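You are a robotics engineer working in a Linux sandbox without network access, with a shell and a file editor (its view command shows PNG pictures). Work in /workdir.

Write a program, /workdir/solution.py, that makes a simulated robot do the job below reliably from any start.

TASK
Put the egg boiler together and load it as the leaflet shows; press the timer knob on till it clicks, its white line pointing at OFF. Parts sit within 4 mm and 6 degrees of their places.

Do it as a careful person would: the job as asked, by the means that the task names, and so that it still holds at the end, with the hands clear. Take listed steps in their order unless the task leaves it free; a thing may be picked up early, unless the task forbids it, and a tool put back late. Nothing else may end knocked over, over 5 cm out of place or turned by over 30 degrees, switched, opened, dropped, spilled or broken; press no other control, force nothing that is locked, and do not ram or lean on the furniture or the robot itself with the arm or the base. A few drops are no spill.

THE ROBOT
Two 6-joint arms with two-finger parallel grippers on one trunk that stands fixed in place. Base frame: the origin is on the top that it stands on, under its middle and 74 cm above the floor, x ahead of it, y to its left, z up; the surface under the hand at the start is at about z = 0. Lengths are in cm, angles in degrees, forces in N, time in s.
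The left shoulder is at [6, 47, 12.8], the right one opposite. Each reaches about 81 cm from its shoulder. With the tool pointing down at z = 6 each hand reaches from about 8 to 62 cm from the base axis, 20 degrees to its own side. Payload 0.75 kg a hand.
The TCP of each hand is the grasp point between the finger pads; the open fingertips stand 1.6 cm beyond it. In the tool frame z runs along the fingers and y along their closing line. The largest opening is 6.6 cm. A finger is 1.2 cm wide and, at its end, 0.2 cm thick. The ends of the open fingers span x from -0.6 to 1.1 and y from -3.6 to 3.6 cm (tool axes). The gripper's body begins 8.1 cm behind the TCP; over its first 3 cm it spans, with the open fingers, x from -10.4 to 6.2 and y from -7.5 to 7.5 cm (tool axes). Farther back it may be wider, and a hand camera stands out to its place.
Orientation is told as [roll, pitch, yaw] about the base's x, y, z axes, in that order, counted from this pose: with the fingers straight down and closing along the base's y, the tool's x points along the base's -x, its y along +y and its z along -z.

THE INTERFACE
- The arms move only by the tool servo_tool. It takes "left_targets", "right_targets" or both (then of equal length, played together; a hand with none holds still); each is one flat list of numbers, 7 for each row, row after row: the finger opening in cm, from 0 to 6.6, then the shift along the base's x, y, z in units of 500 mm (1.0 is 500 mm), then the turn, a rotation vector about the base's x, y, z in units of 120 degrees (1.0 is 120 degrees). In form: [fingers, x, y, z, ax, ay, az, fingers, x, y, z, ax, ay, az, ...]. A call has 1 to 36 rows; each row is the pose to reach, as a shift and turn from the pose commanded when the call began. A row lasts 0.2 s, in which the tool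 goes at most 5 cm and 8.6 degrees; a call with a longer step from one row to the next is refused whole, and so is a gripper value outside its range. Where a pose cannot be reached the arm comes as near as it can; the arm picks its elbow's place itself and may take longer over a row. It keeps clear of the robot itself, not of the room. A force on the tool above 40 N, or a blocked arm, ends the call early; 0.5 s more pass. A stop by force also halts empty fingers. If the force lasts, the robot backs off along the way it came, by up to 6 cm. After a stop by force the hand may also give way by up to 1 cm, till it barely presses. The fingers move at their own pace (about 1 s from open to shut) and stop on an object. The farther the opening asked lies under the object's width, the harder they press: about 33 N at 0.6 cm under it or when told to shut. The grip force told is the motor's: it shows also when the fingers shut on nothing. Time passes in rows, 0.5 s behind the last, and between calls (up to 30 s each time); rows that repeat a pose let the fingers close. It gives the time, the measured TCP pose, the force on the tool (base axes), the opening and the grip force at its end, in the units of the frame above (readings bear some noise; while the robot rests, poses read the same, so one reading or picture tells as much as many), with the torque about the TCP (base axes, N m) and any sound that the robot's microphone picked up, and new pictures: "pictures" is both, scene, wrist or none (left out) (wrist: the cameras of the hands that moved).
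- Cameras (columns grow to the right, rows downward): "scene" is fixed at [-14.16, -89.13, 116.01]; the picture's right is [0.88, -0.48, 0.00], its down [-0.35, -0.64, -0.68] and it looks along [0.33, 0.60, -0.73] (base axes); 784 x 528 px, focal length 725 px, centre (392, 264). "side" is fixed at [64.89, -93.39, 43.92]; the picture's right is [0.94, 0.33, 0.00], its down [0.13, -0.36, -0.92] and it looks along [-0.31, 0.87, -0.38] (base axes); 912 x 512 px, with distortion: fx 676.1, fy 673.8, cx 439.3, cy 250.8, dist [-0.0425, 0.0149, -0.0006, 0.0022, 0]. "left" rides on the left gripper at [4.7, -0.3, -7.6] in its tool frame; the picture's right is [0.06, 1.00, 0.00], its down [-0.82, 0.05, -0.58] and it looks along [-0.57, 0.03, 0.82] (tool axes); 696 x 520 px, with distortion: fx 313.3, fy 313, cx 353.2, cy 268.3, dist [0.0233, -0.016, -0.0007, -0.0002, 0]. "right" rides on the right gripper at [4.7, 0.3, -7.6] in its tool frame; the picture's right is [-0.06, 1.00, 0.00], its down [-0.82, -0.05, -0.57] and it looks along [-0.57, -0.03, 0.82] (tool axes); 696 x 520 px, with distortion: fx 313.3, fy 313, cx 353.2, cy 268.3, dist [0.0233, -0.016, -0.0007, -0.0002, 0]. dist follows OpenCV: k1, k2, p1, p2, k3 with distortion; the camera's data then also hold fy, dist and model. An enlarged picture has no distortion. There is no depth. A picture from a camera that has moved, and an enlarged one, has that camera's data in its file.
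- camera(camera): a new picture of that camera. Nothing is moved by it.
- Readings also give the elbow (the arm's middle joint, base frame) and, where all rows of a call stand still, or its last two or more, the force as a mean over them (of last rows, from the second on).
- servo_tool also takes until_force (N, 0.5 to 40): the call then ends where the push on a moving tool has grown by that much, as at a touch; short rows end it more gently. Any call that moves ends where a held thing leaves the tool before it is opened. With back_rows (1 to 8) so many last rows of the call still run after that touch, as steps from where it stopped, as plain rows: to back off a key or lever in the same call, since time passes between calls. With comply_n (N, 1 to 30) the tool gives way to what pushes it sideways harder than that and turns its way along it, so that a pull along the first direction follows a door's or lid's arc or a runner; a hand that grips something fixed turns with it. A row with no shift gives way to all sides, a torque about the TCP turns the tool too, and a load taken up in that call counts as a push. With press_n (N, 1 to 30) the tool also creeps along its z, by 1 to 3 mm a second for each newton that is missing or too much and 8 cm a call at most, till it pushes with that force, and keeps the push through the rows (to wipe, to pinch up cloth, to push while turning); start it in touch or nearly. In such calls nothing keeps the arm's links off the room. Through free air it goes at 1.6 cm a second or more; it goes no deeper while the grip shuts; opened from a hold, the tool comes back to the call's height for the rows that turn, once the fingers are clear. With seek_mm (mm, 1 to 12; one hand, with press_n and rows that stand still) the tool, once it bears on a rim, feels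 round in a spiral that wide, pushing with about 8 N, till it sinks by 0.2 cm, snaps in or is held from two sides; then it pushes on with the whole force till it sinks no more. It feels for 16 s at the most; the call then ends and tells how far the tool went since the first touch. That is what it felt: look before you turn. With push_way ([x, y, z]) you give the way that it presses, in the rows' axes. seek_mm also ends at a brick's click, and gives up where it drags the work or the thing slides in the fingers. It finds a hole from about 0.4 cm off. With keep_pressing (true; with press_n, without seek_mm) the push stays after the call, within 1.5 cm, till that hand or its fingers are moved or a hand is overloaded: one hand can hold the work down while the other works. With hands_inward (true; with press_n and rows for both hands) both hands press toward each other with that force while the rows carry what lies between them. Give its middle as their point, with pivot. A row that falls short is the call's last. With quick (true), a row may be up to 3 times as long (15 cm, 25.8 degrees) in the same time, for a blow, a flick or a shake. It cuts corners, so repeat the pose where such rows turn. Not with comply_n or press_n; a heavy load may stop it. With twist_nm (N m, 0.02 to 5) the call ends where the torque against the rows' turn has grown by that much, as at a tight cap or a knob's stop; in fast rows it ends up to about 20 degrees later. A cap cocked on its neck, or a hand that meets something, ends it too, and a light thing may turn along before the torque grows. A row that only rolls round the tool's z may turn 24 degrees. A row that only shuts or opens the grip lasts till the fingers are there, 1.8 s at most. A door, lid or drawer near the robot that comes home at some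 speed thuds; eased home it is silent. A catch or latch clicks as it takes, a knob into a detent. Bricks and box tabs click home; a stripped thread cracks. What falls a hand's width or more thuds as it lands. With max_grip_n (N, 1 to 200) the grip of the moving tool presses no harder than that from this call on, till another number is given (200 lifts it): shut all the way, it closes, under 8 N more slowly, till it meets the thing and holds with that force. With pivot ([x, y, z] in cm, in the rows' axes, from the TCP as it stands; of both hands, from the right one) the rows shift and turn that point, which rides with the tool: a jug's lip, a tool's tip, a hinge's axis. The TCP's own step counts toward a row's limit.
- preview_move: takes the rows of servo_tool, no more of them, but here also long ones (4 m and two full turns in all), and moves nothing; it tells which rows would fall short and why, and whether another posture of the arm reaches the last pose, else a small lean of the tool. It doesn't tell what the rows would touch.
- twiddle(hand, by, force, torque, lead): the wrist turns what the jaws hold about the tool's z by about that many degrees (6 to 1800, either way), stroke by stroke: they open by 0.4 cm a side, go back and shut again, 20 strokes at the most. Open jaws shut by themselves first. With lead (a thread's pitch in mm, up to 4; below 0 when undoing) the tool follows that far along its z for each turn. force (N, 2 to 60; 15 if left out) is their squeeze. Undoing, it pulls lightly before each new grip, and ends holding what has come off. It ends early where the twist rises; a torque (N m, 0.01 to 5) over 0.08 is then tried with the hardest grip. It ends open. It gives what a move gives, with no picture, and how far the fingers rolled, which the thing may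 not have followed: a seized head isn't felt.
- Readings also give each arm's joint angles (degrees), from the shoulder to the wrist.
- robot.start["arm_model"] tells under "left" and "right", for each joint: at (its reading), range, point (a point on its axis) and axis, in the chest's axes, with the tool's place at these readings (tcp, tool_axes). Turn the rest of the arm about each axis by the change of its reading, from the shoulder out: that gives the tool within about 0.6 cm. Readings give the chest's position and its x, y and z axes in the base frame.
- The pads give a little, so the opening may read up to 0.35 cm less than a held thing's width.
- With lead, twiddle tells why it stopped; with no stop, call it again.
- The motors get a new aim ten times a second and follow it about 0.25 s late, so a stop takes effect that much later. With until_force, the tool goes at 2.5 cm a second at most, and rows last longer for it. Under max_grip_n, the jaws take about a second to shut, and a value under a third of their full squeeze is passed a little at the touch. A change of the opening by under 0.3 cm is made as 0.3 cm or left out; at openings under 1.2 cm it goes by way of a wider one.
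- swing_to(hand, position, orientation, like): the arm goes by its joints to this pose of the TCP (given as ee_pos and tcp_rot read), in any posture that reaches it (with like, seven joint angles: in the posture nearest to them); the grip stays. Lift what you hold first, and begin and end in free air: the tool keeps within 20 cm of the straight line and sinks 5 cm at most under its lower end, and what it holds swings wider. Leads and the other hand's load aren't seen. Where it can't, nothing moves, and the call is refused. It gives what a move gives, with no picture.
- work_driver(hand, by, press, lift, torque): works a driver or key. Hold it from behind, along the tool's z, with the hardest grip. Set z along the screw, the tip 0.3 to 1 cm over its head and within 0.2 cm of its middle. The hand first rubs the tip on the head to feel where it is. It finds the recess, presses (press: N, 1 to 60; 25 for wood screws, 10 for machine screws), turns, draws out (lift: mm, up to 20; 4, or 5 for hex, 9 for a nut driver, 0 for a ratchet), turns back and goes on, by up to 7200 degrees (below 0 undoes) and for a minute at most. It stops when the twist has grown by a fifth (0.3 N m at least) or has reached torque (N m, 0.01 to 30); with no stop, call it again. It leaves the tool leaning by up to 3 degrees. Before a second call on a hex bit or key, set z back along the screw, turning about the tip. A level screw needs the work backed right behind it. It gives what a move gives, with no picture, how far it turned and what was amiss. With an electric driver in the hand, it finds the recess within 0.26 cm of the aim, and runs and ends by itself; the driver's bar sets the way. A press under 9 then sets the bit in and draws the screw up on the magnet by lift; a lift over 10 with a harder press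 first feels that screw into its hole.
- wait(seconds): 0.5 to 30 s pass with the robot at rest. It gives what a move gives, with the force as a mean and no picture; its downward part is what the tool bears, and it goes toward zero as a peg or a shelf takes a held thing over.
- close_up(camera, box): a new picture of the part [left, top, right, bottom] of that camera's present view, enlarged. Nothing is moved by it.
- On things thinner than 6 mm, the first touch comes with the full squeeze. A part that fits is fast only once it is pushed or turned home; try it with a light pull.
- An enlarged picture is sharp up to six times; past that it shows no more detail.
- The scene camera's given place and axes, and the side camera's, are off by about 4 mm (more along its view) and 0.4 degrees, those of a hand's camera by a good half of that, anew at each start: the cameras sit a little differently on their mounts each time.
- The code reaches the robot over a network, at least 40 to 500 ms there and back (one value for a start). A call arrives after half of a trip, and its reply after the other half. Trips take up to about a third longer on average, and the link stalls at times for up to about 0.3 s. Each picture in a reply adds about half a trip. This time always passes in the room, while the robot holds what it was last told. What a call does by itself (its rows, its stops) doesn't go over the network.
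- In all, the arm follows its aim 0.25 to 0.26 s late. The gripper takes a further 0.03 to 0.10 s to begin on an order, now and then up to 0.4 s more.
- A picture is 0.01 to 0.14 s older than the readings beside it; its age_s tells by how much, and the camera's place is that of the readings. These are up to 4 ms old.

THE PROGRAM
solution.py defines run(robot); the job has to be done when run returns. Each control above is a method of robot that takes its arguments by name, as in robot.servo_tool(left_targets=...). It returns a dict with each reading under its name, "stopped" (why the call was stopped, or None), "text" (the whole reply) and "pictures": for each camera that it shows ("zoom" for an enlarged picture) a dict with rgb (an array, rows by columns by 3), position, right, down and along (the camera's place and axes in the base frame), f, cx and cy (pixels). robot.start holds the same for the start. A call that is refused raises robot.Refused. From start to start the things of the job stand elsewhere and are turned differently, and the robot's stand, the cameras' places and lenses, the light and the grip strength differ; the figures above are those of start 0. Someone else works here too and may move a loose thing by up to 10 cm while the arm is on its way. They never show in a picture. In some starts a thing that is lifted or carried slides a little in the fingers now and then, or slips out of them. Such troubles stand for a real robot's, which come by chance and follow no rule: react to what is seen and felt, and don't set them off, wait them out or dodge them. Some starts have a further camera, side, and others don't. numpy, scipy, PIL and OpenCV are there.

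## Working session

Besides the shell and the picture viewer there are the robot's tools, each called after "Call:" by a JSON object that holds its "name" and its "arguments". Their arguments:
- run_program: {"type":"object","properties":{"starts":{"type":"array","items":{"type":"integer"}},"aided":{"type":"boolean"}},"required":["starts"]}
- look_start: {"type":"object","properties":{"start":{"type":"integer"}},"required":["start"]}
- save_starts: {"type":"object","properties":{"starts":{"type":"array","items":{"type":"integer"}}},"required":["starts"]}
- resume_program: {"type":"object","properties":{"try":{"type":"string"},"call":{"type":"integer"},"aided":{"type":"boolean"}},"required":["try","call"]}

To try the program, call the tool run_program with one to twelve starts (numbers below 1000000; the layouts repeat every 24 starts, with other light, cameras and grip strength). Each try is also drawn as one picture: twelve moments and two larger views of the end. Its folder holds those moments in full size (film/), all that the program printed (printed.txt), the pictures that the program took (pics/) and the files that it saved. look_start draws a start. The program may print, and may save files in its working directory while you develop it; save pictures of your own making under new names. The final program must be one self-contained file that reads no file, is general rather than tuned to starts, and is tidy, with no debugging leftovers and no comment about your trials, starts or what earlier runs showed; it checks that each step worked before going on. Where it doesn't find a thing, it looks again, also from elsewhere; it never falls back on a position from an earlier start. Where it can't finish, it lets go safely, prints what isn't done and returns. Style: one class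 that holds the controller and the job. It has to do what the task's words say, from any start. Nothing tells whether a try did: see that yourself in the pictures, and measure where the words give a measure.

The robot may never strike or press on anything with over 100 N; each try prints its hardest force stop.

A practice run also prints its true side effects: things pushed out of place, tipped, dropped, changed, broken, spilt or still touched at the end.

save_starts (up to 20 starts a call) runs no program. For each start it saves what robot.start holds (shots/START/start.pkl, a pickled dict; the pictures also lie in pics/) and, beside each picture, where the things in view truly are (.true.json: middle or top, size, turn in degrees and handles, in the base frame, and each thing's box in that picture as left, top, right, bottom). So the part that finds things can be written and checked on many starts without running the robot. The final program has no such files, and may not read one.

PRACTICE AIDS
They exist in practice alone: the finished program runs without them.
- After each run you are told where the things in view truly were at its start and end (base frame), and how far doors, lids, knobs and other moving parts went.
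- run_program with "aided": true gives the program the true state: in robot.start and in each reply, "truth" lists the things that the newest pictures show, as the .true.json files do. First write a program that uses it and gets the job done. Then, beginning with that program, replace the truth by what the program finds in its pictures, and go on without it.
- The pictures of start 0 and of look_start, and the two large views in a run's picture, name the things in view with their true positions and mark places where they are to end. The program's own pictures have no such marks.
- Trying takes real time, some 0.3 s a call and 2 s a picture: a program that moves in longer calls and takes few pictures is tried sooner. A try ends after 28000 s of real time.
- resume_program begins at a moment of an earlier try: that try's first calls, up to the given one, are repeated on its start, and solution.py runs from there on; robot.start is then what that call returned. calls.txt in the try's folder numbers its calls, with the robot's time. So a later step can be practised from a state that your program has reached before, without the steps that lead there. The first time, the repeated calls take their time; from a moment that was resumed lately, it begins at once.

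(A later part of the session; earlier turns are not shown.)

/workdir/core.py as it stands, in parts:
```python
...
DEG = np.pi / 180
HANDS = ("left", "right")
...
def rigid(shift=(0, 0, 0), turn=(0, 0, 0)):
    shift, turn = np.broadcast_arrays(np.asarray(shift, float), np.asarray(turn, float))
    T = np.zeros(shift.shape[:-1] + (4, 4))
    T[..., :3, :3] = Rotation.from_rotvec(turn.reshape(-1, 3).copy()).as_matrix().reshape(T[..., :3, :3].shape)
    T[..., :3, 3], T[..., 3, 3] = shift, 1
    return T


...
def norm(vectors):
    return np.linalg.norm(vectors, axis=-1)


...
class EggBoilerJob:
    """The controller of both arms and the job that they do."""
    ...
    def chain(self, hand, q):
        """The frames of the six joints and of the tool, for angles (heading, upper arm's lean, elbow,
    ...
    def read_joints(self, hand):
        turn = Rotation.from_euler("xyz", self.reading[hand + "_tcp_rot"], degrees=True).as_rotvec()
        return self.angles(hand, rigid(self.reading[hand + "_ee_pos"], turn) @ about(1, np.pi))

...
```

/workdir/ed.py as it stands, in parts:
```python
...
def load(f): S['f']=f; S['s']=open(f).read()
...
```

```bash
cd /workdir; cat > /tmp/t.py <<'E'
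import sys,pickle,glob; sys.path.insert(0,'/workdir')
from core import *
np.set_printoptions(suppress=True,precision=2,linewidth=170)
for f in sorted(glob.glob('runs/018_*/rec.pkl')+glob.glob('runs/015_*/rec.pkl')):
    R=pickle.load(open(f,'rb'))
    class Rb: start=R['start']
    j=EggBoilerJob(Rb); prev=R['start']; mn={h:99 for h in HANDS}
    for k,kw,d in R['calls']:
        if k!='servo_tool': continue
        h='left' if 'left_targets' in kw else 'right'
        mn[h]=min(mn[h],d[h+'_joint angles'][3])
        if 'out of reach' in d['text']:
            j.reading=prev; q0=j.read_joints(h); j.reading=d; q1=j.read_joints(h)
            rows=np.reshape(kw[h+'_targets'],(-1,7)); T0=j.chain(h,q0)[-1]
            P=rigid(turn=rows[:,4:]*120*DEG)@T0; P[:,:3,3]=T0[:3,3]+rows[:,1:4]*50
            w=norm(P[:,:3,3]-20*P[:,:3,2]-j.shoulder[h]) 
            print(f,h,[l for l in d['text'].split('\n') if 'out of reach' in l][0][-90:]); print('   q0',np.degrees(q0),'q1',np.degrees(q1),d[h+'_joint angles'],'\n   wrist',w[-12:],j.links)
        prev=d
    print(f,mn)
E
OMP_NUM_THREADS=1 python3 /tmp/t.py
```

```text
runs/015_start0/rec.pkl left m can: row 4 (row 4: the arm would meet the robot's body; short by 0.7 cm and 0.0 degrees)
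   q0 [-98.25  -6.54 144.58  44.76  56.59  54.42] q1 [-95.    -3.51 145.79  48.42  52.18  52.24] [95.0, -14.8, 0.0, 157.0, -48.4, 52.2, -52.4] 
   wrist [18.32 18.09 17.82 17.62 17.52 17.52] [30.59 30.   19.97]
runs/015_start0/rec.pkl left m can: row 1 (row 1: the arm would meet the robot's body; short by 0.9 cm and 0.0 degrees)
   q0 [-95.    -3.51 145.79  48.42  52.18  52.24] q1 [-94.78  -3.59 145.79  48.14  52.14  52.4 ] [94.8, -14.8, 0.0, 157.0, -48.2, 52.2, -52.4] 
   wrist [17.53 17.53] [30.59 30.   19.97]
runs/015_start0/rec.pkl left m can: row 1 (row 1: the arm would meet the robot's body; short by 0.9 cm and 0.0 degrees)
   q0 [-94.78  -3.59 145.79  48.14  52.14  52.4 ] q1 [-94.78  -3.59 145.79  48.14  52.14  52.4 ] [94.8, -14.8, 0.0, 157.0, -48.2, 52.2, -52.4] 
   wrist [17.52 17.52] [30.59 30.   19.97]
runs/015_start0/rec.pkl left m can: row 1 (row 1: the arm would meet the robot's body; short by 0.9 cm and 0.0 degrees)
   q0 [-94.78  -3.59 145.79  48.14  52.14  52.4 ] q1 [-94.77  -3.51 145.75  48.09  52.19  52.41] [94.8, -14.8, 0.0, 157.0, -48.2, 52.2, -52.4] 
   wrist [17.52 17.52] [30.59 30.   19.97]
runs/015_start0/rec.pkl left m can: row 1 (row 1: the arm would meet the robot's body; short by 0.9 cm and 1.0 degrees)
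   q0 [-94.77  -3.51 145.75  48.09  52.19  52.41] q1 [-94.77  -3.51 145.75  48.09  52.19  52.41] [94.8, -14.7, 0.0, 157.0, -48.2, 52.2, -52.4] 
   wrist [17.52 17.52] [30.59 30.   19.97]
runs/015_start0/rec.pkl left m can: row 4 (row 4: the arm would meet the robot's body; short by 0.5 cm and 0.0 degrees)
   q0 [-95.12  -8.9  144.71  42.19  54.73  59.85] q1 [-91.43  -5.24 146.13  46.31  49.42  57.51] [91.5, -16.6, 0.0, 157.4, -46.3, 49.4, -57.6] 
   wrist [18.16 17.96 17.71 17.54 17.45 17.45] [30.59 30.   19.97]
runs/015_start0/rec.pkl left m can: row 1 (row 1: the arm would meet the robot's body; short by 0.7 cm and 0.0 degrees)
   q0 [-91.43  -5.24 146.13  46.31  49.42  57.51] q1 [-91.44  -5.26 146.15  46.31  49.42  57.51] [91.5, -16.6, 0.0, 157.5, -46.3, 49.4, -57.6] 
   wrist [17.56 17.56] [30.59 30.   19.97]
runs/015_start0/rec.pkl left m can: row 1 (row 1: the arm would meet the robot's body; short by 0.7 cm and 0.0 degrees)
   q0 [-91.44  -5.26 146.15  46.31  49.42  57.51] q1 [-91.44  -5.25 146.18  46.33  49.4   57.48] [91.5, -16.6, 0.0, 157.5, -46.3, 49.4, -57.6] 
   wrist [17.56 17.56] [30.59 30.   19.97]
runs/015_start0/rec.pkl left m can: row 1 (row 1: the arm would meet the robot's body; short by 0.7 cm and 0.0 degrees)
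   q0 [-91.44  -5.25 146.18  46.33  49.4   57.48] q1 [-91.44  -5.29 146.24  46.38  49.34  57.51] [91.5, -16.6, 0.0, 157.5, -46.3, 49.4, -57.5] 
   wrist [17.56 17.56] [30.59 30.   19.97]
runs/015_start0/rec.pkl left m can: row 1 (row 1: the arm would meet the robot's body; short by 0.7 cm and 0.0 degrees)
   q0 [-91.44  -5.29 146.24  46.38  49.34  57.51] q1 [-91.4   -5.31 146.26  46.39  49.33  57.54] [91.5, -16.6, 0.0, 157.5, -46.3, 49.4, -57.5] 
   wrist [17.56 17.56] [30.59 30.   19.97]
runs/015_start0/rec.pkl left m can: row 4 (row 4: the arm would meet the robot's body; short by 0.4 cm and 0.0 degrees)
   q0 [-95.1   -8.79 144.8   42.86  54.77  59.43] q1 [-91.98  -5.14 146.31  47.07  49.63  56.57] [92.0, -16.4, 0.0, 157.5, -47.0, 49.7, -56.7] 
   wrist [18.19 17.97 17.71 17.52 17.42 17.42] [30.59 30.   19.97]
runs/015_start0/rec.pkl left m can: row 1 (row 1: the arm would meet the robot's body; short by 0.8 cm and 1.0 degrees)
   q0 [-91.98  -5.14 146.31  47.07  49.63  56.57] q1 [-91.98  -5.08 146.27  47.    49.71  56.6 ] [91.9, -16.4, 0.0, 157.6, -47.1, 49.7, -56.6] 
   wrist [17.46 17.46] [30.59 30.   19.97]
runs/015_start0/rec.pkl left m can: row 1 (row 1: the arm would meet the robot's body; short by 0.8 cm and 1.0 degrees)
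   q0 [-91.98  -5.08 146.27  47.    49.71  56.6 ] q1 [-91.98  -5.08 146.29  47.02  49.69  56.57] [91.9, -16.4, 0.0, 157.6, -47.1, 49.7, -56.6] 
   wrist [17.46 17.46] [30.59 30.   19.97]
runs/015_start0/rec.pkl left m can: row 1 (row 1: the arm would meet the robot's body; short by 0.8 cm and 1.0 degrees)
   q0 [-91.98  -5.08 146.29  47.02  49.69  56.57] q1 [-91.98  -5.07 146.32  47.04  49.67  56.54] [91.9, -16.4, 0.0, 157.6, -47.1, 49.7, -56.6] 
   wrist [17.46 17.46] [30.59 30.   19.97]
runs/015_start0/rec.pkl left m can: row 1 (row 1: the arm would meet the robot's body; short by 0.8 cm and 1.0 degrees)
   q0 [-91.98  -5.07 146.32  47.04  49.67  56.54] q1 [-91.95  -5.1  146.34  47.05  49.66  56.57] [91.9, -16.4, 0.0, 157.6, -47.1, 49.7, -56.6] 
   wrist [17.46 17.46] [30.59 30.   19.97]
runs/015_start0/rec.pkl left m can: row 4 (row 4: the arm would meet the robot's body; short by 0.3 cm and 0.0 degrees)
   q0 [-94.99  -8.67 144.8   43.    54.39  59.89] q1 [-91.47  -4.92 146.07  47.18  49.16  57.35] [91.6, -16.1, 0.0, 157.4, -47.3, 49.2, -57.2] 
   wrist [18.19 17.97 17.7  17.51 17.41 17.41] [30.59 30.   19.97]
runs/015_start0/rec.pkl left m can: row 1 (row 1: the arm would meet the robot's body; short by 0.6 cm and 0.0 degrees)
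   q0 [-91.47  -4.92 146.07  47.18  49.16  57.35] q1 [-91.47  -4.91 146.09  47.2   49.14  57.32] [91.5, -16.1, 0.0, 157.4, -47.3, 49.2, -57.2] 
   wrist [17.44 17.44] [30.59 30.   19.97]
runs/015_start0/rec.pkl left m can: row 1 (row 1: the arm would meet the robot's body; short by 0.6 cm and 0.0 degrees)
   q0 [-91.47  -4.91 146.09  47.2   49.14  57.32] q1 [-91.47  -4.91 146.12  47.22  49.12  57.29] [91.5, -16.1, 0.0, 157.4, -47.3, 49.2, -57.2] 
   wrist [17.44 17.44] [30.59 30.   19.97]
runs/015_start0/rec.pkl left m can: row 1 (row 1: the arm would meet the robot's body; short by 0.6 cm and 0.0 degrees)
   q0 [-91.47  -4.91 146.12  47.22  49.12  57.29] q1 [-91.47  -4.83 146.08  47.17  49.17  57.29] [91.5, -16.1, 0.0, 157.4, -47.3, 49.2, -57.2] 
   wrist [17.44 17.44] [30.59 30.   19.97]
runs/015_start0/rec.pkl left m can: row 1 (row 1: the arm would meet the robot's body; short by 0.6 cm and 0.0 degrees)
   q0 [-91.47  -4.83 146.08  47.17  49.17  57.29] q1 [-91.44  -4.85 146.1   47.19  49.16  57.32] [91.5, -16.1, 0.0, 157.4, -47.3, 49.2, -57.2] 
   wrist [17.44 17.44] [30.59 30.   19.97]
runs/015_start0/rec.pkl left m can: row 4 (row 4: the arm would meet the robot's body; short by 0.4 cm and 0.0 degrees)
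   q0 [-95.06  -8.39 144.82  43.03  54.71  59.21] q1 [-91.5   -5.27 146.31  46.94  49.8   57.2 ] [91.5, -16.5, 0.0, 157.5, -47.1, 49.8, -57.2] 
   wrist [18.19 17.96 17.68 17.48 17.37 17.37] [30.59 30.   19.97]
runs/015_start0/rec.pkl left m can: row 1 (row 1: the arm would meet the robot's body; short by 0.7 cm and 0.0 degrees)
   q0 [-91.5   -5.27 146.31  46.94  49.8   57.2 ] q1 [-91.4   -5.1  146.32  47.06  49.66  57.19] [91.4, -16.3, 0.0, 157.6, -47.1, 49.7, -57.2] 
   wrist [17.38 17.38] [30.59 30.   19.97]
runs/015_start0/rec.pkl left m can: row 1 (row 1: the arm would meet the robot's body; short by 0.7 cm and 0.0 degrees)
   q0 [-91.4   -5.1  146.32  47.06  49.66  57.19] q1 [-91.4   -5.13 146.34  47.06  49.67  57.2 ] [91.4, -16.3, 0.0, 157.6, -47.1, 49.7, -57.2] 
   wrist [17.38 17.38] [30.59 30.   19.97]
runs/015_start0/rec.pkl left m can: row 1 (row 1: the arm would meet the robot's body; short by 0.7 cm and 0.0 degrees)
   q0 [-91.4   -5.13 146.34  47.06  49.67  57.2 ] q1 [-91.4   -5.12 146.36  47.08  49.65  57.17] [91.4, -16.3, 0.0, 157.6, -47.1, 49.7, -57.1] 
   wrist [17.38 17.38] [30.59 30.   19.97]
runs/015_start0/rec.pkl left m can: row 1 (row 1: the arm would meet the robot's body; short by 0.7 cm and 0.0 degrees)
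   q0 [-91.4   -5.12 146.36  47.08  49.65  57.17] q1 [-91.4   -5.12 146.36  47.08  49.65  57.17] [91.4, -16.3, 0.0, 157.6, -47.1, 49.7, -57.1] 
   wrist [17.38 17.38] [30.59 30.   19.97]
runs/015_start0/rec.pkl {'left': 44.8, 'right': 42.3}
runs/015_start12/rec.pkl {'left': 34.9, 'right': 45.7}
runs/015_start14/rec.pkl {'left': 26.8, 'right': 36.5}
runs/015_start17/rec.pkl right far as the arm can: row 12 (row 12: the arm is stretched; short by 1.1 cm and 0.0 degrees)
   q0 [41.86 52.39 35.73  7.79 91.56 36.04] q1 [ 40.73  74.9    2.81  27.48 102.65  94.24] [40.7, 63.4, 0.0, 14.6, 27.5, 102.4, 94.0] 
   wrist [58.53 58.7  58.84 58.97 59.08 59.43 59.9  60.31 60.58 60.72 60.72 60.72] [30.59 29.99 19.97]
runs/015_start17/rec.pkl right s far as the arm can: row 5 (row 5: the arm is stretched; short by 0.7 cm and 0.0 degrees)
   q0 [41.8  76.06 10.25 26.97 93.76 89.18] q1 [40.44 77.77  1.8  27.34 99.59 91.41] [40.4, 67.1, 0.0, 12.0, 27.4, 100.1, 91.6] 
   wrist [60.47 60.59 60.61 60.63 60.63 60.64 60.64] [30.59 29.99 19.97]
runs/015_start17/rec.pkl right w 1 (row 1: joint 2, 3 at its end (1 is at the shoulder); short by 0.0 cm and 0.0 degrees)
   q0 [53.31 71.52 10.33 -7.63 92.79 55.67] q1 [53.31 72.92  8.19 -7.64 93.86 55.47] [53.3, 69.8, 0.0, 3.0, -7.8, 102.1, 54.3] 
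   wrist [60.34 60.34 60.34 60.34 60.34 60.34 60.34 60.34 60.34 60.34 60.34 60.34] [30.59 29.99 19.97]
runs/015_start17/rec.pkl right w 1 (row 1: joint 2, 3 at its end (1 is at the shoulder); short by 0.0 cm and 0.0 degrees)
   q0 [53.31 72.92  8.19 -7.64 93.86 55.47] q1 [53.3  73.02  7.98 -7.64 93.98 55.44] [53.3, 69.7, 0.0, 3.2, -7.8, 102.0, 54.3] 
   wrist [60.43 60.43 60.43 60.43 60.43 60.43 60.43 60.43 60.43 60.43 60.43 60.43] [30.59 29.99 19.97]
runs/015_start17/rec.pkl right w 1 (row 1: joint 2, 3 at its end (1 is at the shoulder); short by 0.0 cm and 0.0 degrees)
   q0 [53.3  73.02  7.98 -7.64 93.98 55.44] q1 [53.31 72.95  8.14 -7.65 93.73 55.36] [53.3, 69.5, 0.0, 3.7, -7.7, 101.6, 54.2] 
   wrist [60.44 60.44 60.44 60.44 60.44 60.44 60.44 60.44 60.44 60.44 60.44 60.44] [30.59 29.99 19.97]
runs/015_start17/rec.pkl right w 1 (row 1: joint 2, 3 at its end (1 is at the shoulder); short by 0.3 cm and 0.0 degrees)
   q0 [53.31 72.95  8.14 -7.65 93.73 55.36] q1 [53.31 72.95  8.14 -7.65 93.73 55.36] [53.3, 69.5, 0.0, 3.8, -7.7, 101.6, 54.2] 
   wrist [60.37 60.26 60.13 60.02 59.95 59.91 59.91] [30.59 29.99 19.97]
runs/015_start17/rec.pkl right  row 2 (row 2: joint 3 at its end (1 is at the shoulder); short by 1.5 cm and 1.0 degrees)
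   q0 [ 49.89  45.02   9.36   1.1  113.46  -3.78] q1 [ 49.95  45.42   9.24   0.63 112.75  -3.71] [49.9, 43.4, 0.0, 2.0, 0.7, 122.1, -3.6] 
   wrist [60.22 59.84 59.15 58.25 57.13 56.13 55.51 55.51 55.51] [30.59 29.99 19.97]
runs/015_start17/rec.pkl right  row 2 (row 2: joint 3 at its end (1 is at the shoulder); short by 0.4 cm and 1.0 degrees)
   q0 [ 49.95  45.42   9.24   0.63 112.75  -3.71] q1 [ 50.36  47.51   5.19   0.36 114.8   -3.59] [50.4, 41.6, 0.0, 5.7, 0.3, 120.3, -3.6] 
   wrist [60.23 59.86 59.18 58.29 57.19 56.2  55.59 55.59 55.59] [30.59 29.99 19.97]
runs/015_start17/rec.pkl right  row 2 (row 2: joint 3 at its end (1 is at the shoulder); short by 1.2 cm and 1.0 degrees)
   q0 [ 50.36  47.51   5.19   0.36 114.8   -3.59] q1 [ 50.43  46.3    6.94   0.09 113.13  -3.63] [50.4, 42.0, 0.0, 4.2, 0.1, 120.2, -3.7] 
   wrist [60.43 60.12 59.47 58.55 57.36 56.28 55.6  55.6  55.6 ] [30.59 29.99 19.97]
runs/015_start17/rec.pkl right  row 2 (row 2: joint 3 at its end (1 is at the shoulder); short by 0.3 cm and 1.0 degrees)
   q0 [ 50.43  46.3    6.94   0.09 113.13  -3.63] q1 [ 50.56  45.14   8.27  -0.45 112.14  -3.6 ] [50.5, 42.4, 0.0, 2.4, -0.4, 120.8, -3.7] 
   wrist [60.35 60.02 59.4  58.55 57.48 56.52 55.91 55.91 55.91] [30.59 29.99 19.97]
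runs/015_start17/rec.pkl right  row 2 (row 2: joint 3 at its end (1 is at the shoulder); short by 0.8 cm and 0.0 degrees)
   q0 [ 50.56  45.14   8.27  -0.45 112.14  -3.6 ] q1 [ 50.56  46.51   8.23  -0.41 110.71  -3.67] [50.6, 43.2, 0.0, 3.5, -0.5, 118.8, -3.7] 
   wrist [60.3  59.95 59.28 58.38 57.25 56.24 55.61 55.61 55.61] [30.59 29.99 19.97]
runs/015_start17/rec.pkl right  row 2 (row 2: joint 3 at its end (1 is at the shoulder); short by 0.4 cm and 1.0 degrees)
   q0 [ 50.56  46.51   8.23  -0.41 110.71  -3.67] q1 [ 50.58  46.88   7.23  -0.67 111.52  -3.66] [50.6, 43.0, 0.0, 3.6, -0.8, 119.0, -3.8] 
   wrist [60.29 59.95 59.32 58.48 57.43 56.49 55.91 55.91 55.91] [30.59 29.99 19.97]
runs/015_start17/rec.pkl right  row 2 (row 2: joint 3 at its end (1 is at the shoulder); short by 1.1 cm and 1.0 degrees)
   q0 [ 50.58  46.88   7.23  -0.67 111.52  -3.66] q1 [ 50.61  46.66   8.13  -0.96 110.23  -3.71] [50.6, 43.7, 0.0, 2.7, -1.1, 118.7, -3.9] 
   wrist [60.35 60.   59.34 58.43 57.29 56.25 55.6  55.6  55.6 ] [30.59 29.99 19.97]
runs/015_start17/rec.pkl right  row 2 (row 2: joint 3 at its end (1 is at the shoulder); short by 0.5 cm and 1.0 degrees)
   q0 [ 50.61  46.66   8.13  -0.96 110.23  -3.71] q1 [ 50.73  45.42   9.77  -1.3  109.31  -3.59] [50.7, 43.5, 0.0, 2.3, -1.3, 118.8, -3.9] 
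   wrist [60.29 59.94 59.3  58.44 57.37 56.41 55.81 55.81 55.81] [30.59 29.99 19.97]
runs/015_start17/rec.pkl right  row 2 (row 2: joint 3 at its end (1 is at the shoulder); short by 1.9 cm and 2.0 degrees)
   q0 [ 50.78  45.59   9.39  -1.29 109.53  -3.64] q1 [ 48.46  46.75   5.34  -1.36 113.9   -3.99] [48.5, 41.1, 0.0, 5.4, -1.4, 119.6, -4.2] 
   wrist [57.84 56.47 54.83 52.95 50.84 48.51 45.99 43.3  41.13 39.87 39.87 39.87] [30.59 29.99 19.97]
runs/015_start17/rec.pkl right  row 2 (row 2: joint 3 at its end (1 is at the shoulder); short by 2.3 cm and 3.0 degrees)
   q0 [ 48.46  46.75   5.34  -1.36 113.9   -3.99] q1 [ 46.66  43.55   8.3   -1.54 114.34  -3.88] [46.6, 40.5, 0.0, 3.0, -1.6, 122.7, -4.2] 
   wrist [58.25 56.91 55.27 53.35 51.16 48.75 46.14 43.38 41.17 39.87 39.87 39.87] [30.59 29.99 19.97]
runs/015_start17/rec.pkl right w 2 (row 2: joint 3, 5 at its end (1 is at the shoulder); short by 2.1 cm and 2.0 degrees)
   q0 [ 46.66  43.55   8.3   -1.54 114.34  -3.88] q1 [ 44.46  42.37   8.86  -1.43 115.56  -4.07] [44.5, 40.0, 0.0, 2.3, -1.6, 124.6, -4.4] 
   wrist [57.95 56.59 54.96 53.07 50.92 48.55 45.99 43.29 41.13 39.88 39.88 39.88] [30.59 29.99 19.97]
runs/015_start17/rec.pkl {'left': 47.7, 'right': 1.2}
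runs/015_start20/rec.pkl {'left': 41.6, 'right': 42.0}
runs/015_start22/rec.pkl {'left': 32.1, 'right': 35.5}
runs/015_start3/rec.pkl left m can: row 1 (row 1: the arm would meet the robot's body; short by 0.4 cm and 0.0 degrees)
   q0 [-109.97  -14.58  141.36   33.42   78.1  -119.53] q1 [-109.97  -14.64  141.43   33.42   78.09 -119.54] [110.0, -25.9, 0.0, 152.6, -33.4, 78.1, 119.5] 
   wrist [19.79 19.3  18.68 18.11 17.7  17.48 17.48] [30.59 30.   19.97]
runs/015_start3/rec.pkl left m can: row 1 (row 1: the arm would meet the robot's body; short by 0.7 cm and 2.0 degrees)
   q0 [-106.02  -13.43  141.29   33.19   73.88 -116.46] q1 [-106.05  -13.53  141.38   33.22   73.86 -116.4 ] [106.1, -24.8, 0.0, 152.6, -33.2, 73.9, 116.3] 
   wrist [19.84 19.37 18.78 18.21 17.79 17.55 17.55] [30.59 30.   19.97]
runs/015_start3/rec.pkl left m can: row 1 (row 1: the arm would meet the robot's body; short by 0.6 cm and 1.0 degrees)
   q0 [-107.16  -13.45  141.39   33.51   74.85 -117.44] q1 [-107.15  -13.44  141.42   33.52   74.85 -117.38] [107.1, -24.7, 0.0, 152.6, -33.5, 74.9, 117.3] 
   wrist [19.79 19.33 18.73 18.17 17.76 17.53 17.53] [30.59 30.   19.97]
runs/015_start3/rec.pkl left m can: row 1 (row 1: the arm would meet the robot's body; short by 0.5 cm and 1.0 degrees)
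   q0 [-107.14  -13.79  141.56   34.1    74.8  -117.83] q1 [-107.04  -13.87  141.72   34.17   74.43 -117.88] [107.1, -25.2, 0.0, 152.9, -34.2, 74.5, 117.8] 
   wrist [19.71 19.25 18.68 18.13 17.73 17.51 17.51] [30.59 30.   19.97]
runs/015_start3/rec.pkl left m can: row 1 (row 1: the arm would meet the robot's body; short by 0.5 cm and 1.0 degrees)
   q0 [-106.9   -13.99  141.47   33.75   74.93 -117.16] q1 [-106.88  -13.96  141.77   33.89   74.56 -117.19] [106.9, -25.3, 0.0, 153.0, -33.9, 74.6, 117.2] 
   wrist [19.75 19.28 18.69 18.13 17.72 17.5  17.5 ] [30.59 30.   19.97]
runs/015_start3/rec.pkl {'left': 44.2, 'right': 42.0}
runs/015_start7/rec.pkl right 1 (row 1: the arm can't take that pose from this posture; short by 0.0 cm and 3.0 degrees)
   q0 [64.67 58.31 38.09 -3.65 76.47 42.26] q1 [64.66 58.32 38.27 -3.71 76.07 42.27] [64.7, 47.1, 0.0, 49.4, -3.7, 76.2, 42.2] 
   wrist [57.27 57.27 57.27] [30.59 29.99 19.97]
runs/015_start7/rec.pkl {'left': 47.3, 'right': 41.2}
runs/018_start0/rec.pkl {'left': 34.5, 'right': 45.1}
runs/018_start1/rec.pkl {'left': 29.9, 'right': 47.2}
runs/018_start10/rec.pkl {'left': 41.9, 'right': 27.4}
runs/018_start12/rec.pkl {'left': 38.5, 'right': 32.7}
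runs/018_start17/rec.pkl right s far as the arm can: row 6 (row 6: the arm is stretched; short by 2.3 cm and 0.0 degrees)
   q0 [ 41.58  57.03  23.    23.86 100.08 -72.73] q1 [ 41.47  74.89   2.35  28.73 103.91 -85.34] [41.5, 64.6, 0.0, 11.7, 28.7, 104.7, -84.9] 
   wrist [59.58 59.78 60.19 60.66 61.08 61.35 61.49 61.49 61.49] [30.59 29.99 19.97]
runs/018_start17/rec.pkl {'left': 33.0, 'right': 11.7}
runs/018_start20/rec.pkl {'left': 33.1, 'right': 37.9}
runs/018_start23/rec.pkl left far as the arm can: row 23 (row 23: the arm is stretched; short by 2.0 cm and 0.0 degrees)
   q0 [-72.17  40.01  73.51  -5.61  74.85  -8.42] q1 [-49.62  68.09   2.29   3.46 106.21 129.26] [49.6, 56.7, 0.0, 14.0, -3.5, 105.9, -129.3] 
   wrist [56.5  56.83 57.15 57.6  58.05 58.46 58.81 59.12 59.33 59.43 59.43 59.43] [30.59 30.   19.97]
runs/018_start23/rec.pkl {'left': 14.0, 'right': 51.8}
runs/018_start3/rec.pkl {'left': 25.4, 'right': 37.9}
runs/018_start5/rec.pkl {'left': 36.8, 'right': 30.2}
runs/018_start7/rec.pkl {'left': 38.4, 'right': 29.1}
```

```bash
cd /workdir; for s in 17 5 0; do echo "=== $s"; grep -vE "track|find " runs/018_start$s/printed.txt | sed -n '/INSTALL knob/,/INSTALL dish/p' | cut -c1-200 | grep -vE "travel|glide \((0.25|1|0.3),"; done
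```

```text
=== 17
[47 z32] INSTALL knob call 47 clock 73.8
[47 z32] MOVE knob
[47 z32] ROUTE knob right z [ 0.42 -0.37 -0.83] y [-0.66 -0.75  0.  ]  [ 50.71 -19.88   1.84]
[55 z34] glide () [1.78 0.12] left [ 0.09 -0.08 -0.01] [-0.05 -0.12 -0.28] F [0.0, 2.5, 6.2]
[56 z34] fingers (0, 200) 2.64 33.1
[58 z35]   in hand: shift [ 0.03 -0.05  0.03] turn [0.05 0.37 1.79] | knob in base [ 20.32 -17.26   3.13] turn [   1.56    1.16 -165.61]
[62 z37]   in hand: shift [-0.01 -0.03 -0.04] turn [-1.62  2.4   0.25] | knob in base [11.27 -0.15  6.11] turn [ 0.76  2.04 -0.39] TRUE [11.1  -0.25  7.  ] tilt 3 yaw -1.0
[65 z39]   in hand: shift [-0.01 -0.03 -0.02] turn [-0.98  2.17  0.71] | knob in base [11.13 -0.39  4.14] turn [-1.55  1.56 -0.28] TRUE [10.92 -0.48  5.1 ] tilt 4 yaw -1.0
[68 z39] glide (0.1, 5, 0.6) [0.48 0.42 0.31 0.03] left [-0.02 -0.03 -0.  ] [ 0.28 -0.16  0.06] F [-15.2, -12.7, -1.0]
[69 z39] glide (0, 1, 0.6) [0.72] left [-0.19 -0.2  -0.5 ] [-0.97 -0.21  0.12] F [9.4, 7.5, 8.9]
[72 z41]   in hand: shift [-0.01 -0.03 -0.05] turn [-1.63  2.12  0.58] | knob in base [11.03 -0.    3.62] turn [ 1.38 -0.02 -1.74] TRUE [10.75  0.11  4.6 ] tilt 1 yaw -1.0
[75 z43]   in hand: shift [-0.   -0.02 -0.07] turn [-1.43  1.74  0.65] | knob in base [11.08 -0.27  4.55] turn [-1.02 -0.29 -0.65] TRUE [10.88 -0.18  5.5 ] tilt 3 yaw 0.0
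[80 z43] glide (0.1, 5, 0.6) [0.37 0.14 0.12 0.19 0.12] left [-0.   -0.07 -0.03] [-0.24  0.19  0.25] F [14.0, 13.8, -1.1]
[81 z43] glide (0, 1, 0.6) [0.74] left [0.02 0.16 0.07] [-0.46 -0.07  0.49] F [8.1, 7.5, 2.9]
[84 z45]   in hand: shift [-0.02 -0.02 -0.05] turn [-1.6   3.31  0.49] | knob in base [10.99 -0.    3.05] turn [ 2.59  0.94 -0.15] TRUE [10.76  0.01  4.  ] tilt 1 yaw 0.0
Trying again: 33 is not a number from 1 to 30.
[92 z45] glide (0.2, 2, 0.6) [0.84 0.35] left [ 0.07 -0.17  0.18] [-0.07 -0.38 -0.66] F [3.8, 6.4, 4.8]
[93 z45] fingers (4,) 4.01 0.0
[94 z45] LOCATE knob
[102 z50] MOVE knob
[102 z50] ROUTE knob right z [ 0.41 -0.32 -0.86] y [ 0.56  0.83 -0.04]  [ 50.81 -19.     1.2 ]
[112 z52] glide () [1.8  0.13 0.28 0.13 0.02] left [-0.01 -0.01  0.03] [ 0.13  0.06 -0.12] F [-1.9, -0.7, -4.8]
[113 z52] fingers (0, 200) 2.66 33.5
[115 z53]   in hand: shift [-0.08 -0.03 -0.04] turn [-0.35 -0.26 -0.22] | knob in base [ 20.57 -16.53   3.73] turn [   0.38    2.75 -165.08]
[117 z53] FOLLOW True ['right hand out of reach, approached as far as the arm can: row 6 (row 6: the arm is stretched; short by 2.3 cm and 0.0 degrees)']
[119 z55]   in hand: shift [ 0.02  0.08 -0.22] turn [3.01 0.87 0.82] | knob in base [10.55 -1.2   8.7 ] turn [-1.36  0.17 -2.04] TRUE [10.43 -1.11  9.5 ] tilt 2 yaw 0.0
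[122 z57]   in hand: shift [ 0.07 -0.04 -0.14] turn [ 1.71 -1.44 -0.88] | knob in base [10.19 -0.67  4.94] turn [0.99 2.21 1.58] TRUE [10.19 -0.84  5.7 ] tilt 3 yaw 2.0
[127 z57] glide (0.1, 5, 0.6) [1.02 0.46 0.35 0.25 0.39] left [-0.16 -0.03 -1.61] [-1.16  1.11 -0.76] F [-5.7, -5.7, 0.4]
[128 z57] glide (0, 1, 0.6) [1.7] left [ 0.01  0.01 -0.16] [-0.57 -0.   -0.16] F [-13.7, -13.7, 4.9]
[131 z59]   in hand: shift [-0.02  0.04 -0.08] turn [ 1.54 -0.25 -0.65] | knob in base [10.79  0.11  3.18] turn [-0.07 -0.63  0.42] TRUE [10.8 -0.   4. ] tilt 1 yaw 2.0
[134 z59] FOLLOW True ['heard: snap']
[136 z61]   in hand: shift [-0.08  0.05 -0.06] turn [ 2.08  0.78 -1.27] | knob in base [10.79  0.09  3.05] turn [ 0.81 -1.7   0.72] TRUE [10.8 -0.   3.9] tilt 0 yaw 2.0
[140 z61] glide (0.07, 4, 0.6) [0.12 0.13 0.15 0.13] left [ 0.05 -0.11 -0.02] [-0.02  0.24 -0.13] F [-14.0, -14.0, 15.8]
[141 z61] fingers (3.5,) 3.33 0.0
[142 z61] FOLLOW False []
Trying again: the right arm was stopped: None.
[143 z61] fingers (5.46,) 5.47 0.2
[144 z61] LOCATE knob
[150 z65]   placed: knob in base [10.95 -0.22  2.99] turn [-1.91  0.32  2.77] misfit 0.56 TRUE [10.82 -0.1   3.9 ] tilt 0 yaw 2.0
[150 z65] DONE knob in base [10.95 -0.22  2.99] turn [-1.91  0.32  2.77] misfit 0.56 TRUE [10.82 -0.1   3.9 ] tilt 0 yaw 2.0
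[150 z65] INSTALL dish call 150 clock 228.2
=== 5
[44 z29] INSTALL knob call 44 clock 81.9
[44 z29] MOVE knob
[44 z29] ROUTE knob right z [-0.  0. -1.] y [-0.98  0.21  0.  ]  [ 37.95 -17.21   1.44]
[53 z31] glide () [1.35 0.15 0.12 0.09] left [-0.08  0.   -0.07] [-0.22  0.43 -0.15] F [1.9, 0.3, -4.9]
[54 z31] fingers (0, 200) 2.69 33.0
[56 z32]   in hand: shift [ 0.01 -0.03  0.01] turn [-0.11 -0.73  0.04] | knob in base [ 0.29 17.    3.59] turn [-0.64  1.13 79.55]
[59 z34]   in hand: shift [ 0.04 -0.01 -0.13] turn [ 0.04  3.12 -0.07] | knob in base [10.71 -0.04  5.33] turn [ 3.26 -3.14  0.58] TRUE [10.73 -0.27  6.4 ] tilt 4 yaw 1.0
[61 z36]   in hand: shift [ 0.04 -0.01 -0.13] turn [-0.09  3.29 -0.01] | knob in base [10.71 -0.05  5.32] turn [ 3.16 -3.3   0.52] TRUE [10.73 -0.27  6.4 ] tilt 4 yaw 1.0
[65 z36] glide (0.1, 5, 0.6) [0.61 0.44 0.21 0.22 0.1 ] left [-0.06 -0.01 -0.11] [-0.16  0.15  0.06] F [0.5, 1.2, -4.6]
[66 z36] glide (0, 1, 0.6) [0.79] left [-0.15  0.06 -0.44] [-0.39  0.16  1.01] F [-1.3, -2.5, 5.6]
[69 z38]   in hand: shift [ 0.08 -0.01 -0.16] turn [0.08 2.34 0.08] | knob in base [10.8  -0.01  3.15] turn [-0.19  0.75 -1.35] TRUE [10.81 -0.06  4.2 ] tilt 3 yaw -1.0
Trying again: 33 is not a number from 1 to 30.
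[76 z38] glide (0.2, 2, 0.6) [1.43 0.29] left [-0.02  0.15  0.11] [-0.02  0.06  0.37] F [3.1, 3.0, 7.9]
[77 z38] fingers (4,) 3.99 0.1
[78 z38] LOCATE knob
[86 z43] MOVE knob
[86 z43] ROUTE knob right z [-0.01 -0.02 -1.  ] y [ 1.   -0.07 -0.01]  [ 38.14 -16.85   0.99]
[97 z45] glide () [1.47 0.19 0.28 0.14 0.1 ] left [0.05 0.06 0.08] [ 0.22 -0.21 -0.31] F [-7.5, -8.3, -1.1]
[98 z45] fingers (0, 200) 2.67 33.1
[100 z46]   in hand: shift [-0.03 -0.1  -0.1 ] turn [-1.77  1.23  0.59] | knob in base [ 0.71 17.13  3.43] turn [-3.03  2.3  78.33]
[104 z48]   in hand: shift [ 0.12 -0.08 -0.19] turn [-2.05 -1.78  0.07] | knob in base [10.47  0.04  5.96] turn [ 3.12 -2.08  0.93] TRUE [16.69  0.85  7.  ] tilt 4 yaw -1.0
Trying again: the boiler is not where it was.
[109 z48] glide (0.2, 2, 0.6) [1.61 0.33] left [ 0.04 -0.07  0.01] [-0.25  0.27 -0.1 ] F [2.8, 2.1, 4.1]
[110 z48] fingers (4,) 3.95 0.1
[111 z48] LOCATE knob
[123 z56] LOCATE base
[126 z58] MOVE knob
[126 z58] ROUTE knob right z [ 0.06  0.15 -0.99] y [-0.82  0.57  0.03]  [ 38.12 -16.96   0.68]
[135 z60] glide () [1.42 0.15 0.05] left [ 0.02 -0.01 -0.07] [-0.3   0.21  0.3 ] F [9.3, 5.6, -3.8]
[136 z60] fingers (0, 200) 2.65 33.3
[138 z61]   in hand: shift [-0.13 -0.02 -0.01] turn [ 0.28 -0.26 -0.01] | knob in base [ 7.31 18.26  3.4 ] turn [-1.06 -0.12 76.51]
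[141 z63]   in hand: shift [-0.02 -0.01 -0.21] turn [0.57 1.24 0.62] | knob in base [10.71  0.03  6.01] turn [ 1.93 -0.62 -0.3 ] TRUE [10.71 -0.26  7.  ] tilt 3 yaw -1.0
[144 z65]   in hand: shift [ 0.02  0.01 -0.28] turn [1.14 2.01 0.66] | knob in base [11.08  0.08  3.8 ] turn [ 2.09 -1.63 -0.17] TRUE [11.   -0.15  4.8 ] tilt 3 yaw 0.0
[149 z65] glide (0.1, 5, 0.6) [0.4  0.37 0.42 0.23 0.27] left [-0.04 -0.09  0.16] [-0.29  0.15 -0.26] F [3.7, 6.9, 2.1]
[150 z65] glide (0, 1, 0.6) [0.63] left [-0.03  0.03 -0.58] [-0.02  0.03 -0.02] F [2.7, 7.1, 8.5]
[153 z67]   in hand: shift [ 0.03  0.01 -0.3 ] turn [1.39 2.33 0.99] | knob in base [10.81 -0.01  3.68] turn [ 0.13 -0.26 -0.4 ] TRUE [10.81 -0.26  4.7 ] tilt 2 yaw 0.0
[156 z69]   in hand: shift [ 0.03 -0.   -0.3 ] turn [1.02 2.01 0.89] | knob in base [10.82  0.11  4.71] turn [0.16 0.21 0.17] TRUE [10.8  -0.06  5.7 ] tilt 2 yaw 0.0
[158 z69] glide (0.1, 5, 0.6) [0.25 0.13 0.07] left [ 0.05 -0.04 -0.03] [-0.12  0.08  0.26] F [-1.9, -2.5, 1.3]
[159 z69] glide (0, 1, 0.6) [0.74] left [-0.01 -0.12 -0.66] [-0.41  0.08 -0.64] F [4.1, 7.9, 11.2]
[162 z71]   in hand: shift [ 0.05  0.01 -0.33] turn [1.38 2.23 1.15] | knob in base [10.89 -0.12  3.81] turn [-0.17 -0.32  0.29] TRUE [10.81 -0.36  4.8 ] tilt 2 yaw 0.0
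[165 z73]   in hand: shift [ 0.04 -0.   -0.31] turn [0.96 2.08 1.25] | knob in base [10.86 -0.    4.79] turn [-0.22 -0.04  0.16] TRUE [10.8  -0.16  5.8 ] tilt 2 yaw 0.0
[170 z73] glide (0.1, 5, 0.6) [0.26 0.12 0.19 0.12 0.16] left [-0.    0.03  0.1 ] [ 0.21  0.08 -0.14] F [9.3, 17.4, -1.1]
[171 z73] glide (0, 1, 0.6) [0.66] left [-0.05  0.05 -0.23] [0.01 0.14 0.07] F [0.7, 1.5, 4.1]
[174 z75]   in hand: shift [ 0.03 -0.   -0.3 ] turn [1.57 2.39 1.41] | knob in base [10.8   0.09  3.05] turn [ 0.33 -0.28 -0.43] TRUE [10.8  -0.16  4.  ] tilt 2 yaw 0.0
[177 z75] FOLLOW True ['heard: snap']
[179 z77]   in hand: shift [ 0.01 -0.   -0.33] turn [1.57 2.99 0.83] | knob in base [10.82  0.13  2.92] turn [-0.4  -0.37  0.18] TRUE [10.8  -0.06  3.9 ] tilt 0 yaw -1.0
[183 z77] glide (0.07, 4, 0.6) [0.16 0.18 0.19 0.18] left [-0.09 -0.02  0.19] [ 0.04 -0.12  0.2 ] F [-1.0, -3.2, 20.7]
[184 z77] fingers (3.5,) 3.63 3.2
[189 z79]   placed: knob in base [10.93  0.04  3.  ] turn [-1.22 -1.02 -0.71] misfit 0.29 TRUE [10.71 -0.01  3.9 ] tilt 0 yaw -1.0
[189 z79] DONE knob in base [10.93  0.04  3.  ] turn [-1.22 -1.02 -0.71] misfit 0.29 TRUE [10.71 -0.01  3.9 ] tilt 0 yaw -1.0
[189 z79] INSTALL dish call 189 clock 326.5
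=== 0
[45 z30] INSTALL knob call 45 clock 70.0
[45 z30] MOVE knob
[45 z30] ROUTE knob right z [ 0.03  0.11 -0.99] y [-0.96  0.27  0.01]  [ 40.84 -12.32   1.77]
[53 z32] glide () [1.32 0.21 0.19 0.08] left [0.03 0.   0.13] [-0.   -0.01 -0.12] F [1.8, 3.0, -4.1]
[54 z32] fingers (0, 200) 2.65 33.0
[56 z33]   in hand: shift [-0.1   0.03 -0.1 ] turn [ 1.26 -1.03 -0.16] | knob in base [-1.35 12.26  3.5 ] turn [ 1.07  0.99 52.98]
[59 z35]   in hand: shift [-0.11  0.04 -0.07] turn [ 1.86 -1.15 -0.23] | knob in base [10.78 -0.1   5.9 ] turn [ 2.61  1.36 -0.21] TRUE [11.  -0.   7.1] tilt 1 yaw 0.0
[62 z37]   in hand: shift [-0.11  0.04 -0.08] turn [ 1.34 -1.28 -0.37] | knob in base [11.25 -0.02  4.3 ] turn [ 0.6  -0.34  0.22] TRUE [11.4  0.1  5.5] tilt 1 yaw 0.0
[63 z37] glide (0.1, 5, 0.6) [0.38 0.05] left [-0.04  0.03  0.01] [-0.05  0.12 -0.25] F [6.0, 14.9, -0.7]
[64 z37] glide (0, 1, 0.6) [0.71] left [-0.05  0.07 -0.47] [-0.38  0.26 -0.12] F [-0.7, 2.7, 10.2]
[67 z39]   in hand: shift [-0.1   0.04 -0.09] turn [ 1.04 -1.09 -0.44] | knob in base [10.84  0.03  3.57] turn [-0.61 -0.    0.17] TRUE [11.   0.2  4.8] tilt 1 yaw 0.0
[70 z41]   in hand: shift [-0.11  0.03 -0.09] turn [ 0.97 -0.74 -0.46] | knob in base [10.92  0.23  4.54] turn [ 0.65 -0.64 -0.3 ] TRUE [11.1  0.4  5.8] tilt 1 yaw 0.0
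[75 z41] glide (0.1, 5, 0.6) [0.26 0.17 0.13 0.11 0.14] left [0.18 0.06 0.05] [ 0.44 -0.14  0.09] F [-5.0, -14.0, -0.8]
[76 z41] glide (0, 1, 0.6) [0.72] left [ 0.07 -0.08 -0.47] [-0.42 -0.03 -0.24] F [-2.3, -0.9, 9.3]
[79 z43]   in hand: shift [-0.11  0.03 -0.1 ] turn [ 0.71 -0.81 -0.41] | knob in base [11.05 -0.12  3.6 ] turn [-0.67 -0.09  0.19] TRUE [11.2  0.1  4.8] tilt 1 yaw 1.0
[82 z45]   in hand: shift [-0.1   0.04 -0.1 ] turn [ 1.08 -0.84 -0.57] | knob in base [10.82  0.09  4.77] turn [ 0.52 -0.05  0.46] TRUE [10.9  0.3  6. ] tilt 0 yaw 1.0
[84 z45] glide (0.1, 5, 0.6) [0.28 0.19 0.08] left [ 0.03 -0.06 -0.06] [-0.11  0.06  0.1 ] F [5.7, 12.5, 0.7]
[85 z45] glide (0, 1, 0.6) [0.76] left [ 0.05  0.06 -0.47] [0.03 0.   0.35] F [-0.7, -0.6, 10.9]
[88 z47]   in hand: shift [-0.09  0.04 -0.11] turn [ 0.98 -1.   -0.72] | knob in base [10.95  0.05  3.6 ] turn [-0.12  0.05 -0.24] TRUE [11.1  0.2  4.8] tilt 1 yaw 0.0
[91 z49]   in hand: shift [-0.1   0.04 -0.11] turn [ 1.02 -1.04 -0.7 ] | knob in base [10.89  0.07  4.69] turn [ 0.49 -0.27 -0.22] TRUE [11.   0.2  5.9] tilt 1 yaw 0.0
[93 z49] glide (0.1, 5, 0.6) [0.22 0.21 0.1 ] left [ 0.07  0.06 -0.  ] [-0.14 -0.19 -0.11] F [0.8, 1.2, 1.3]
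[94 z49] glide (0, 1, 0.6) [0.73] left [ 0.08  0.11 -0.47] [-0.33  0.18 -0.06] F [-1.0, -3.8, 8.9]
[97 z51]   in hand: shift [-0.09  0.04 -0.12] turn [ 0.86 -1.13 -0.61] | knob in base [10.97  0.09  3.61] turn [-0.51  0.19 -0.05] TRUE [11.1  0.3  4.8] tilt 1 yaw 0.0
Trying again: the knob does not go in.
[101 z51] glide (0.2, 2, 0.6) [1.91 0.26] left [-0.12  0.11  0.23] [ 0.23 -0.01 -0.06] F [10.3, 9.2, -0.1]
[102 z51] fingers (4,) 4.03 0.1
[103 z51] LOCATE knob
[109 z55] MOVE knob
[109 z55] ROUTE knob right z [ 0.02  0.12 -0.99] y [ 0.95 -0.3  -0.02]  [ 41.11 -12.27   0.79]
[118 z57] glide () [1.48 0.12 0.07] left [0.07 0.02 0.02] [ 0.05  0.12 -0.11] F [2.5, 2.9, 5.8]
[119 z57] fingers (0, 200) 2.65 33.0
[121 z58]   in hand: shift [-0.08  0.   -0.07] turn [-0.29  0.43 -1.24] | knob in base [-1.05 12.73  3.07] turn [-1.63  1.87 54.26]
[126 z60]   in hand: shift [-0.11 -0.01 -0.03] turn [-0.78  0.79 -1.39] | knob in base [10.89  0.23  5.91] turn [2.75 1.52 0.07] TRUE [10.7 -0.   7.3] tilt 3 yaw -1.0
[129 z62]   in hand: shift [-0.12 -0.01 -0.02] turn [-1.19  0.86 -1.57] | knob in base [11.26 -0.08  4.66] turn [1.33 0.12 0.35] TRUE [11.  -0.2  6.1] tilt 4 yaw 0.0
[132 z62] glide (0.1, 5, 0.6) [0.44 0.32 0.14 0.08] left [ 0.06 -0.   -0.07] [ 0.02 -0.24 -0.53] F [-0.3, 3.1, -4.2]
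[133 z62] glide (0, 1, 0.6) [0.77] left [0.06 0.11 0.01] [-0.11 -0.06 -0.01] F [2.1, 3.1, 3.3]
[136 z64]   in hand: shift [-0.13 -0.01 -0.01] turn [-1.76  0.98 -1.67] | knob in base [11.04  0.12  2.7 ] turn [0.27 0.23 0.17] TRUE [10.7 -0.   4. ] tilt 4 yaw 0.0
[139 z64] FOLLOW True ['heard: snap']
[141 z66]   in hand: shift [-0.18 -0.03 -0.04] turn [-2.26  2.05 -2.17] | knob in base [11.06  0.14  2.6 ] turn [0.35 1.81 0.64] TRUE [10.8 -0.   3.9] tilt 1 yaw 0.0
[145 z66] glide (0.07, 4, 0.6) [0.36 0.34 0.33 0.34] left [0.15 0.08 0.44] [ 0.28 -0.48  0.15] F [-2.2, 1.8, 9.9]
[146 z66] fingers (3.5,) 3.57 0.6
[151 z68]   placed: knob in base [10.93  0.01  3.07] turn [-1.95 -0.92  0.53] misfit 0.37 TRUE [10.8 -0.   3.9] tilt 0 yaw 0.0
[151 z68] DONE knob in base [10.93  0.01  3.07] turn [-1.95 -0.92  0.53] misfit 0.37 TRUE [10.8 -0.   3.9] tilt 0 yaw 0.0
[151 z68] INSTALL dish call 151 clock 213.6
```

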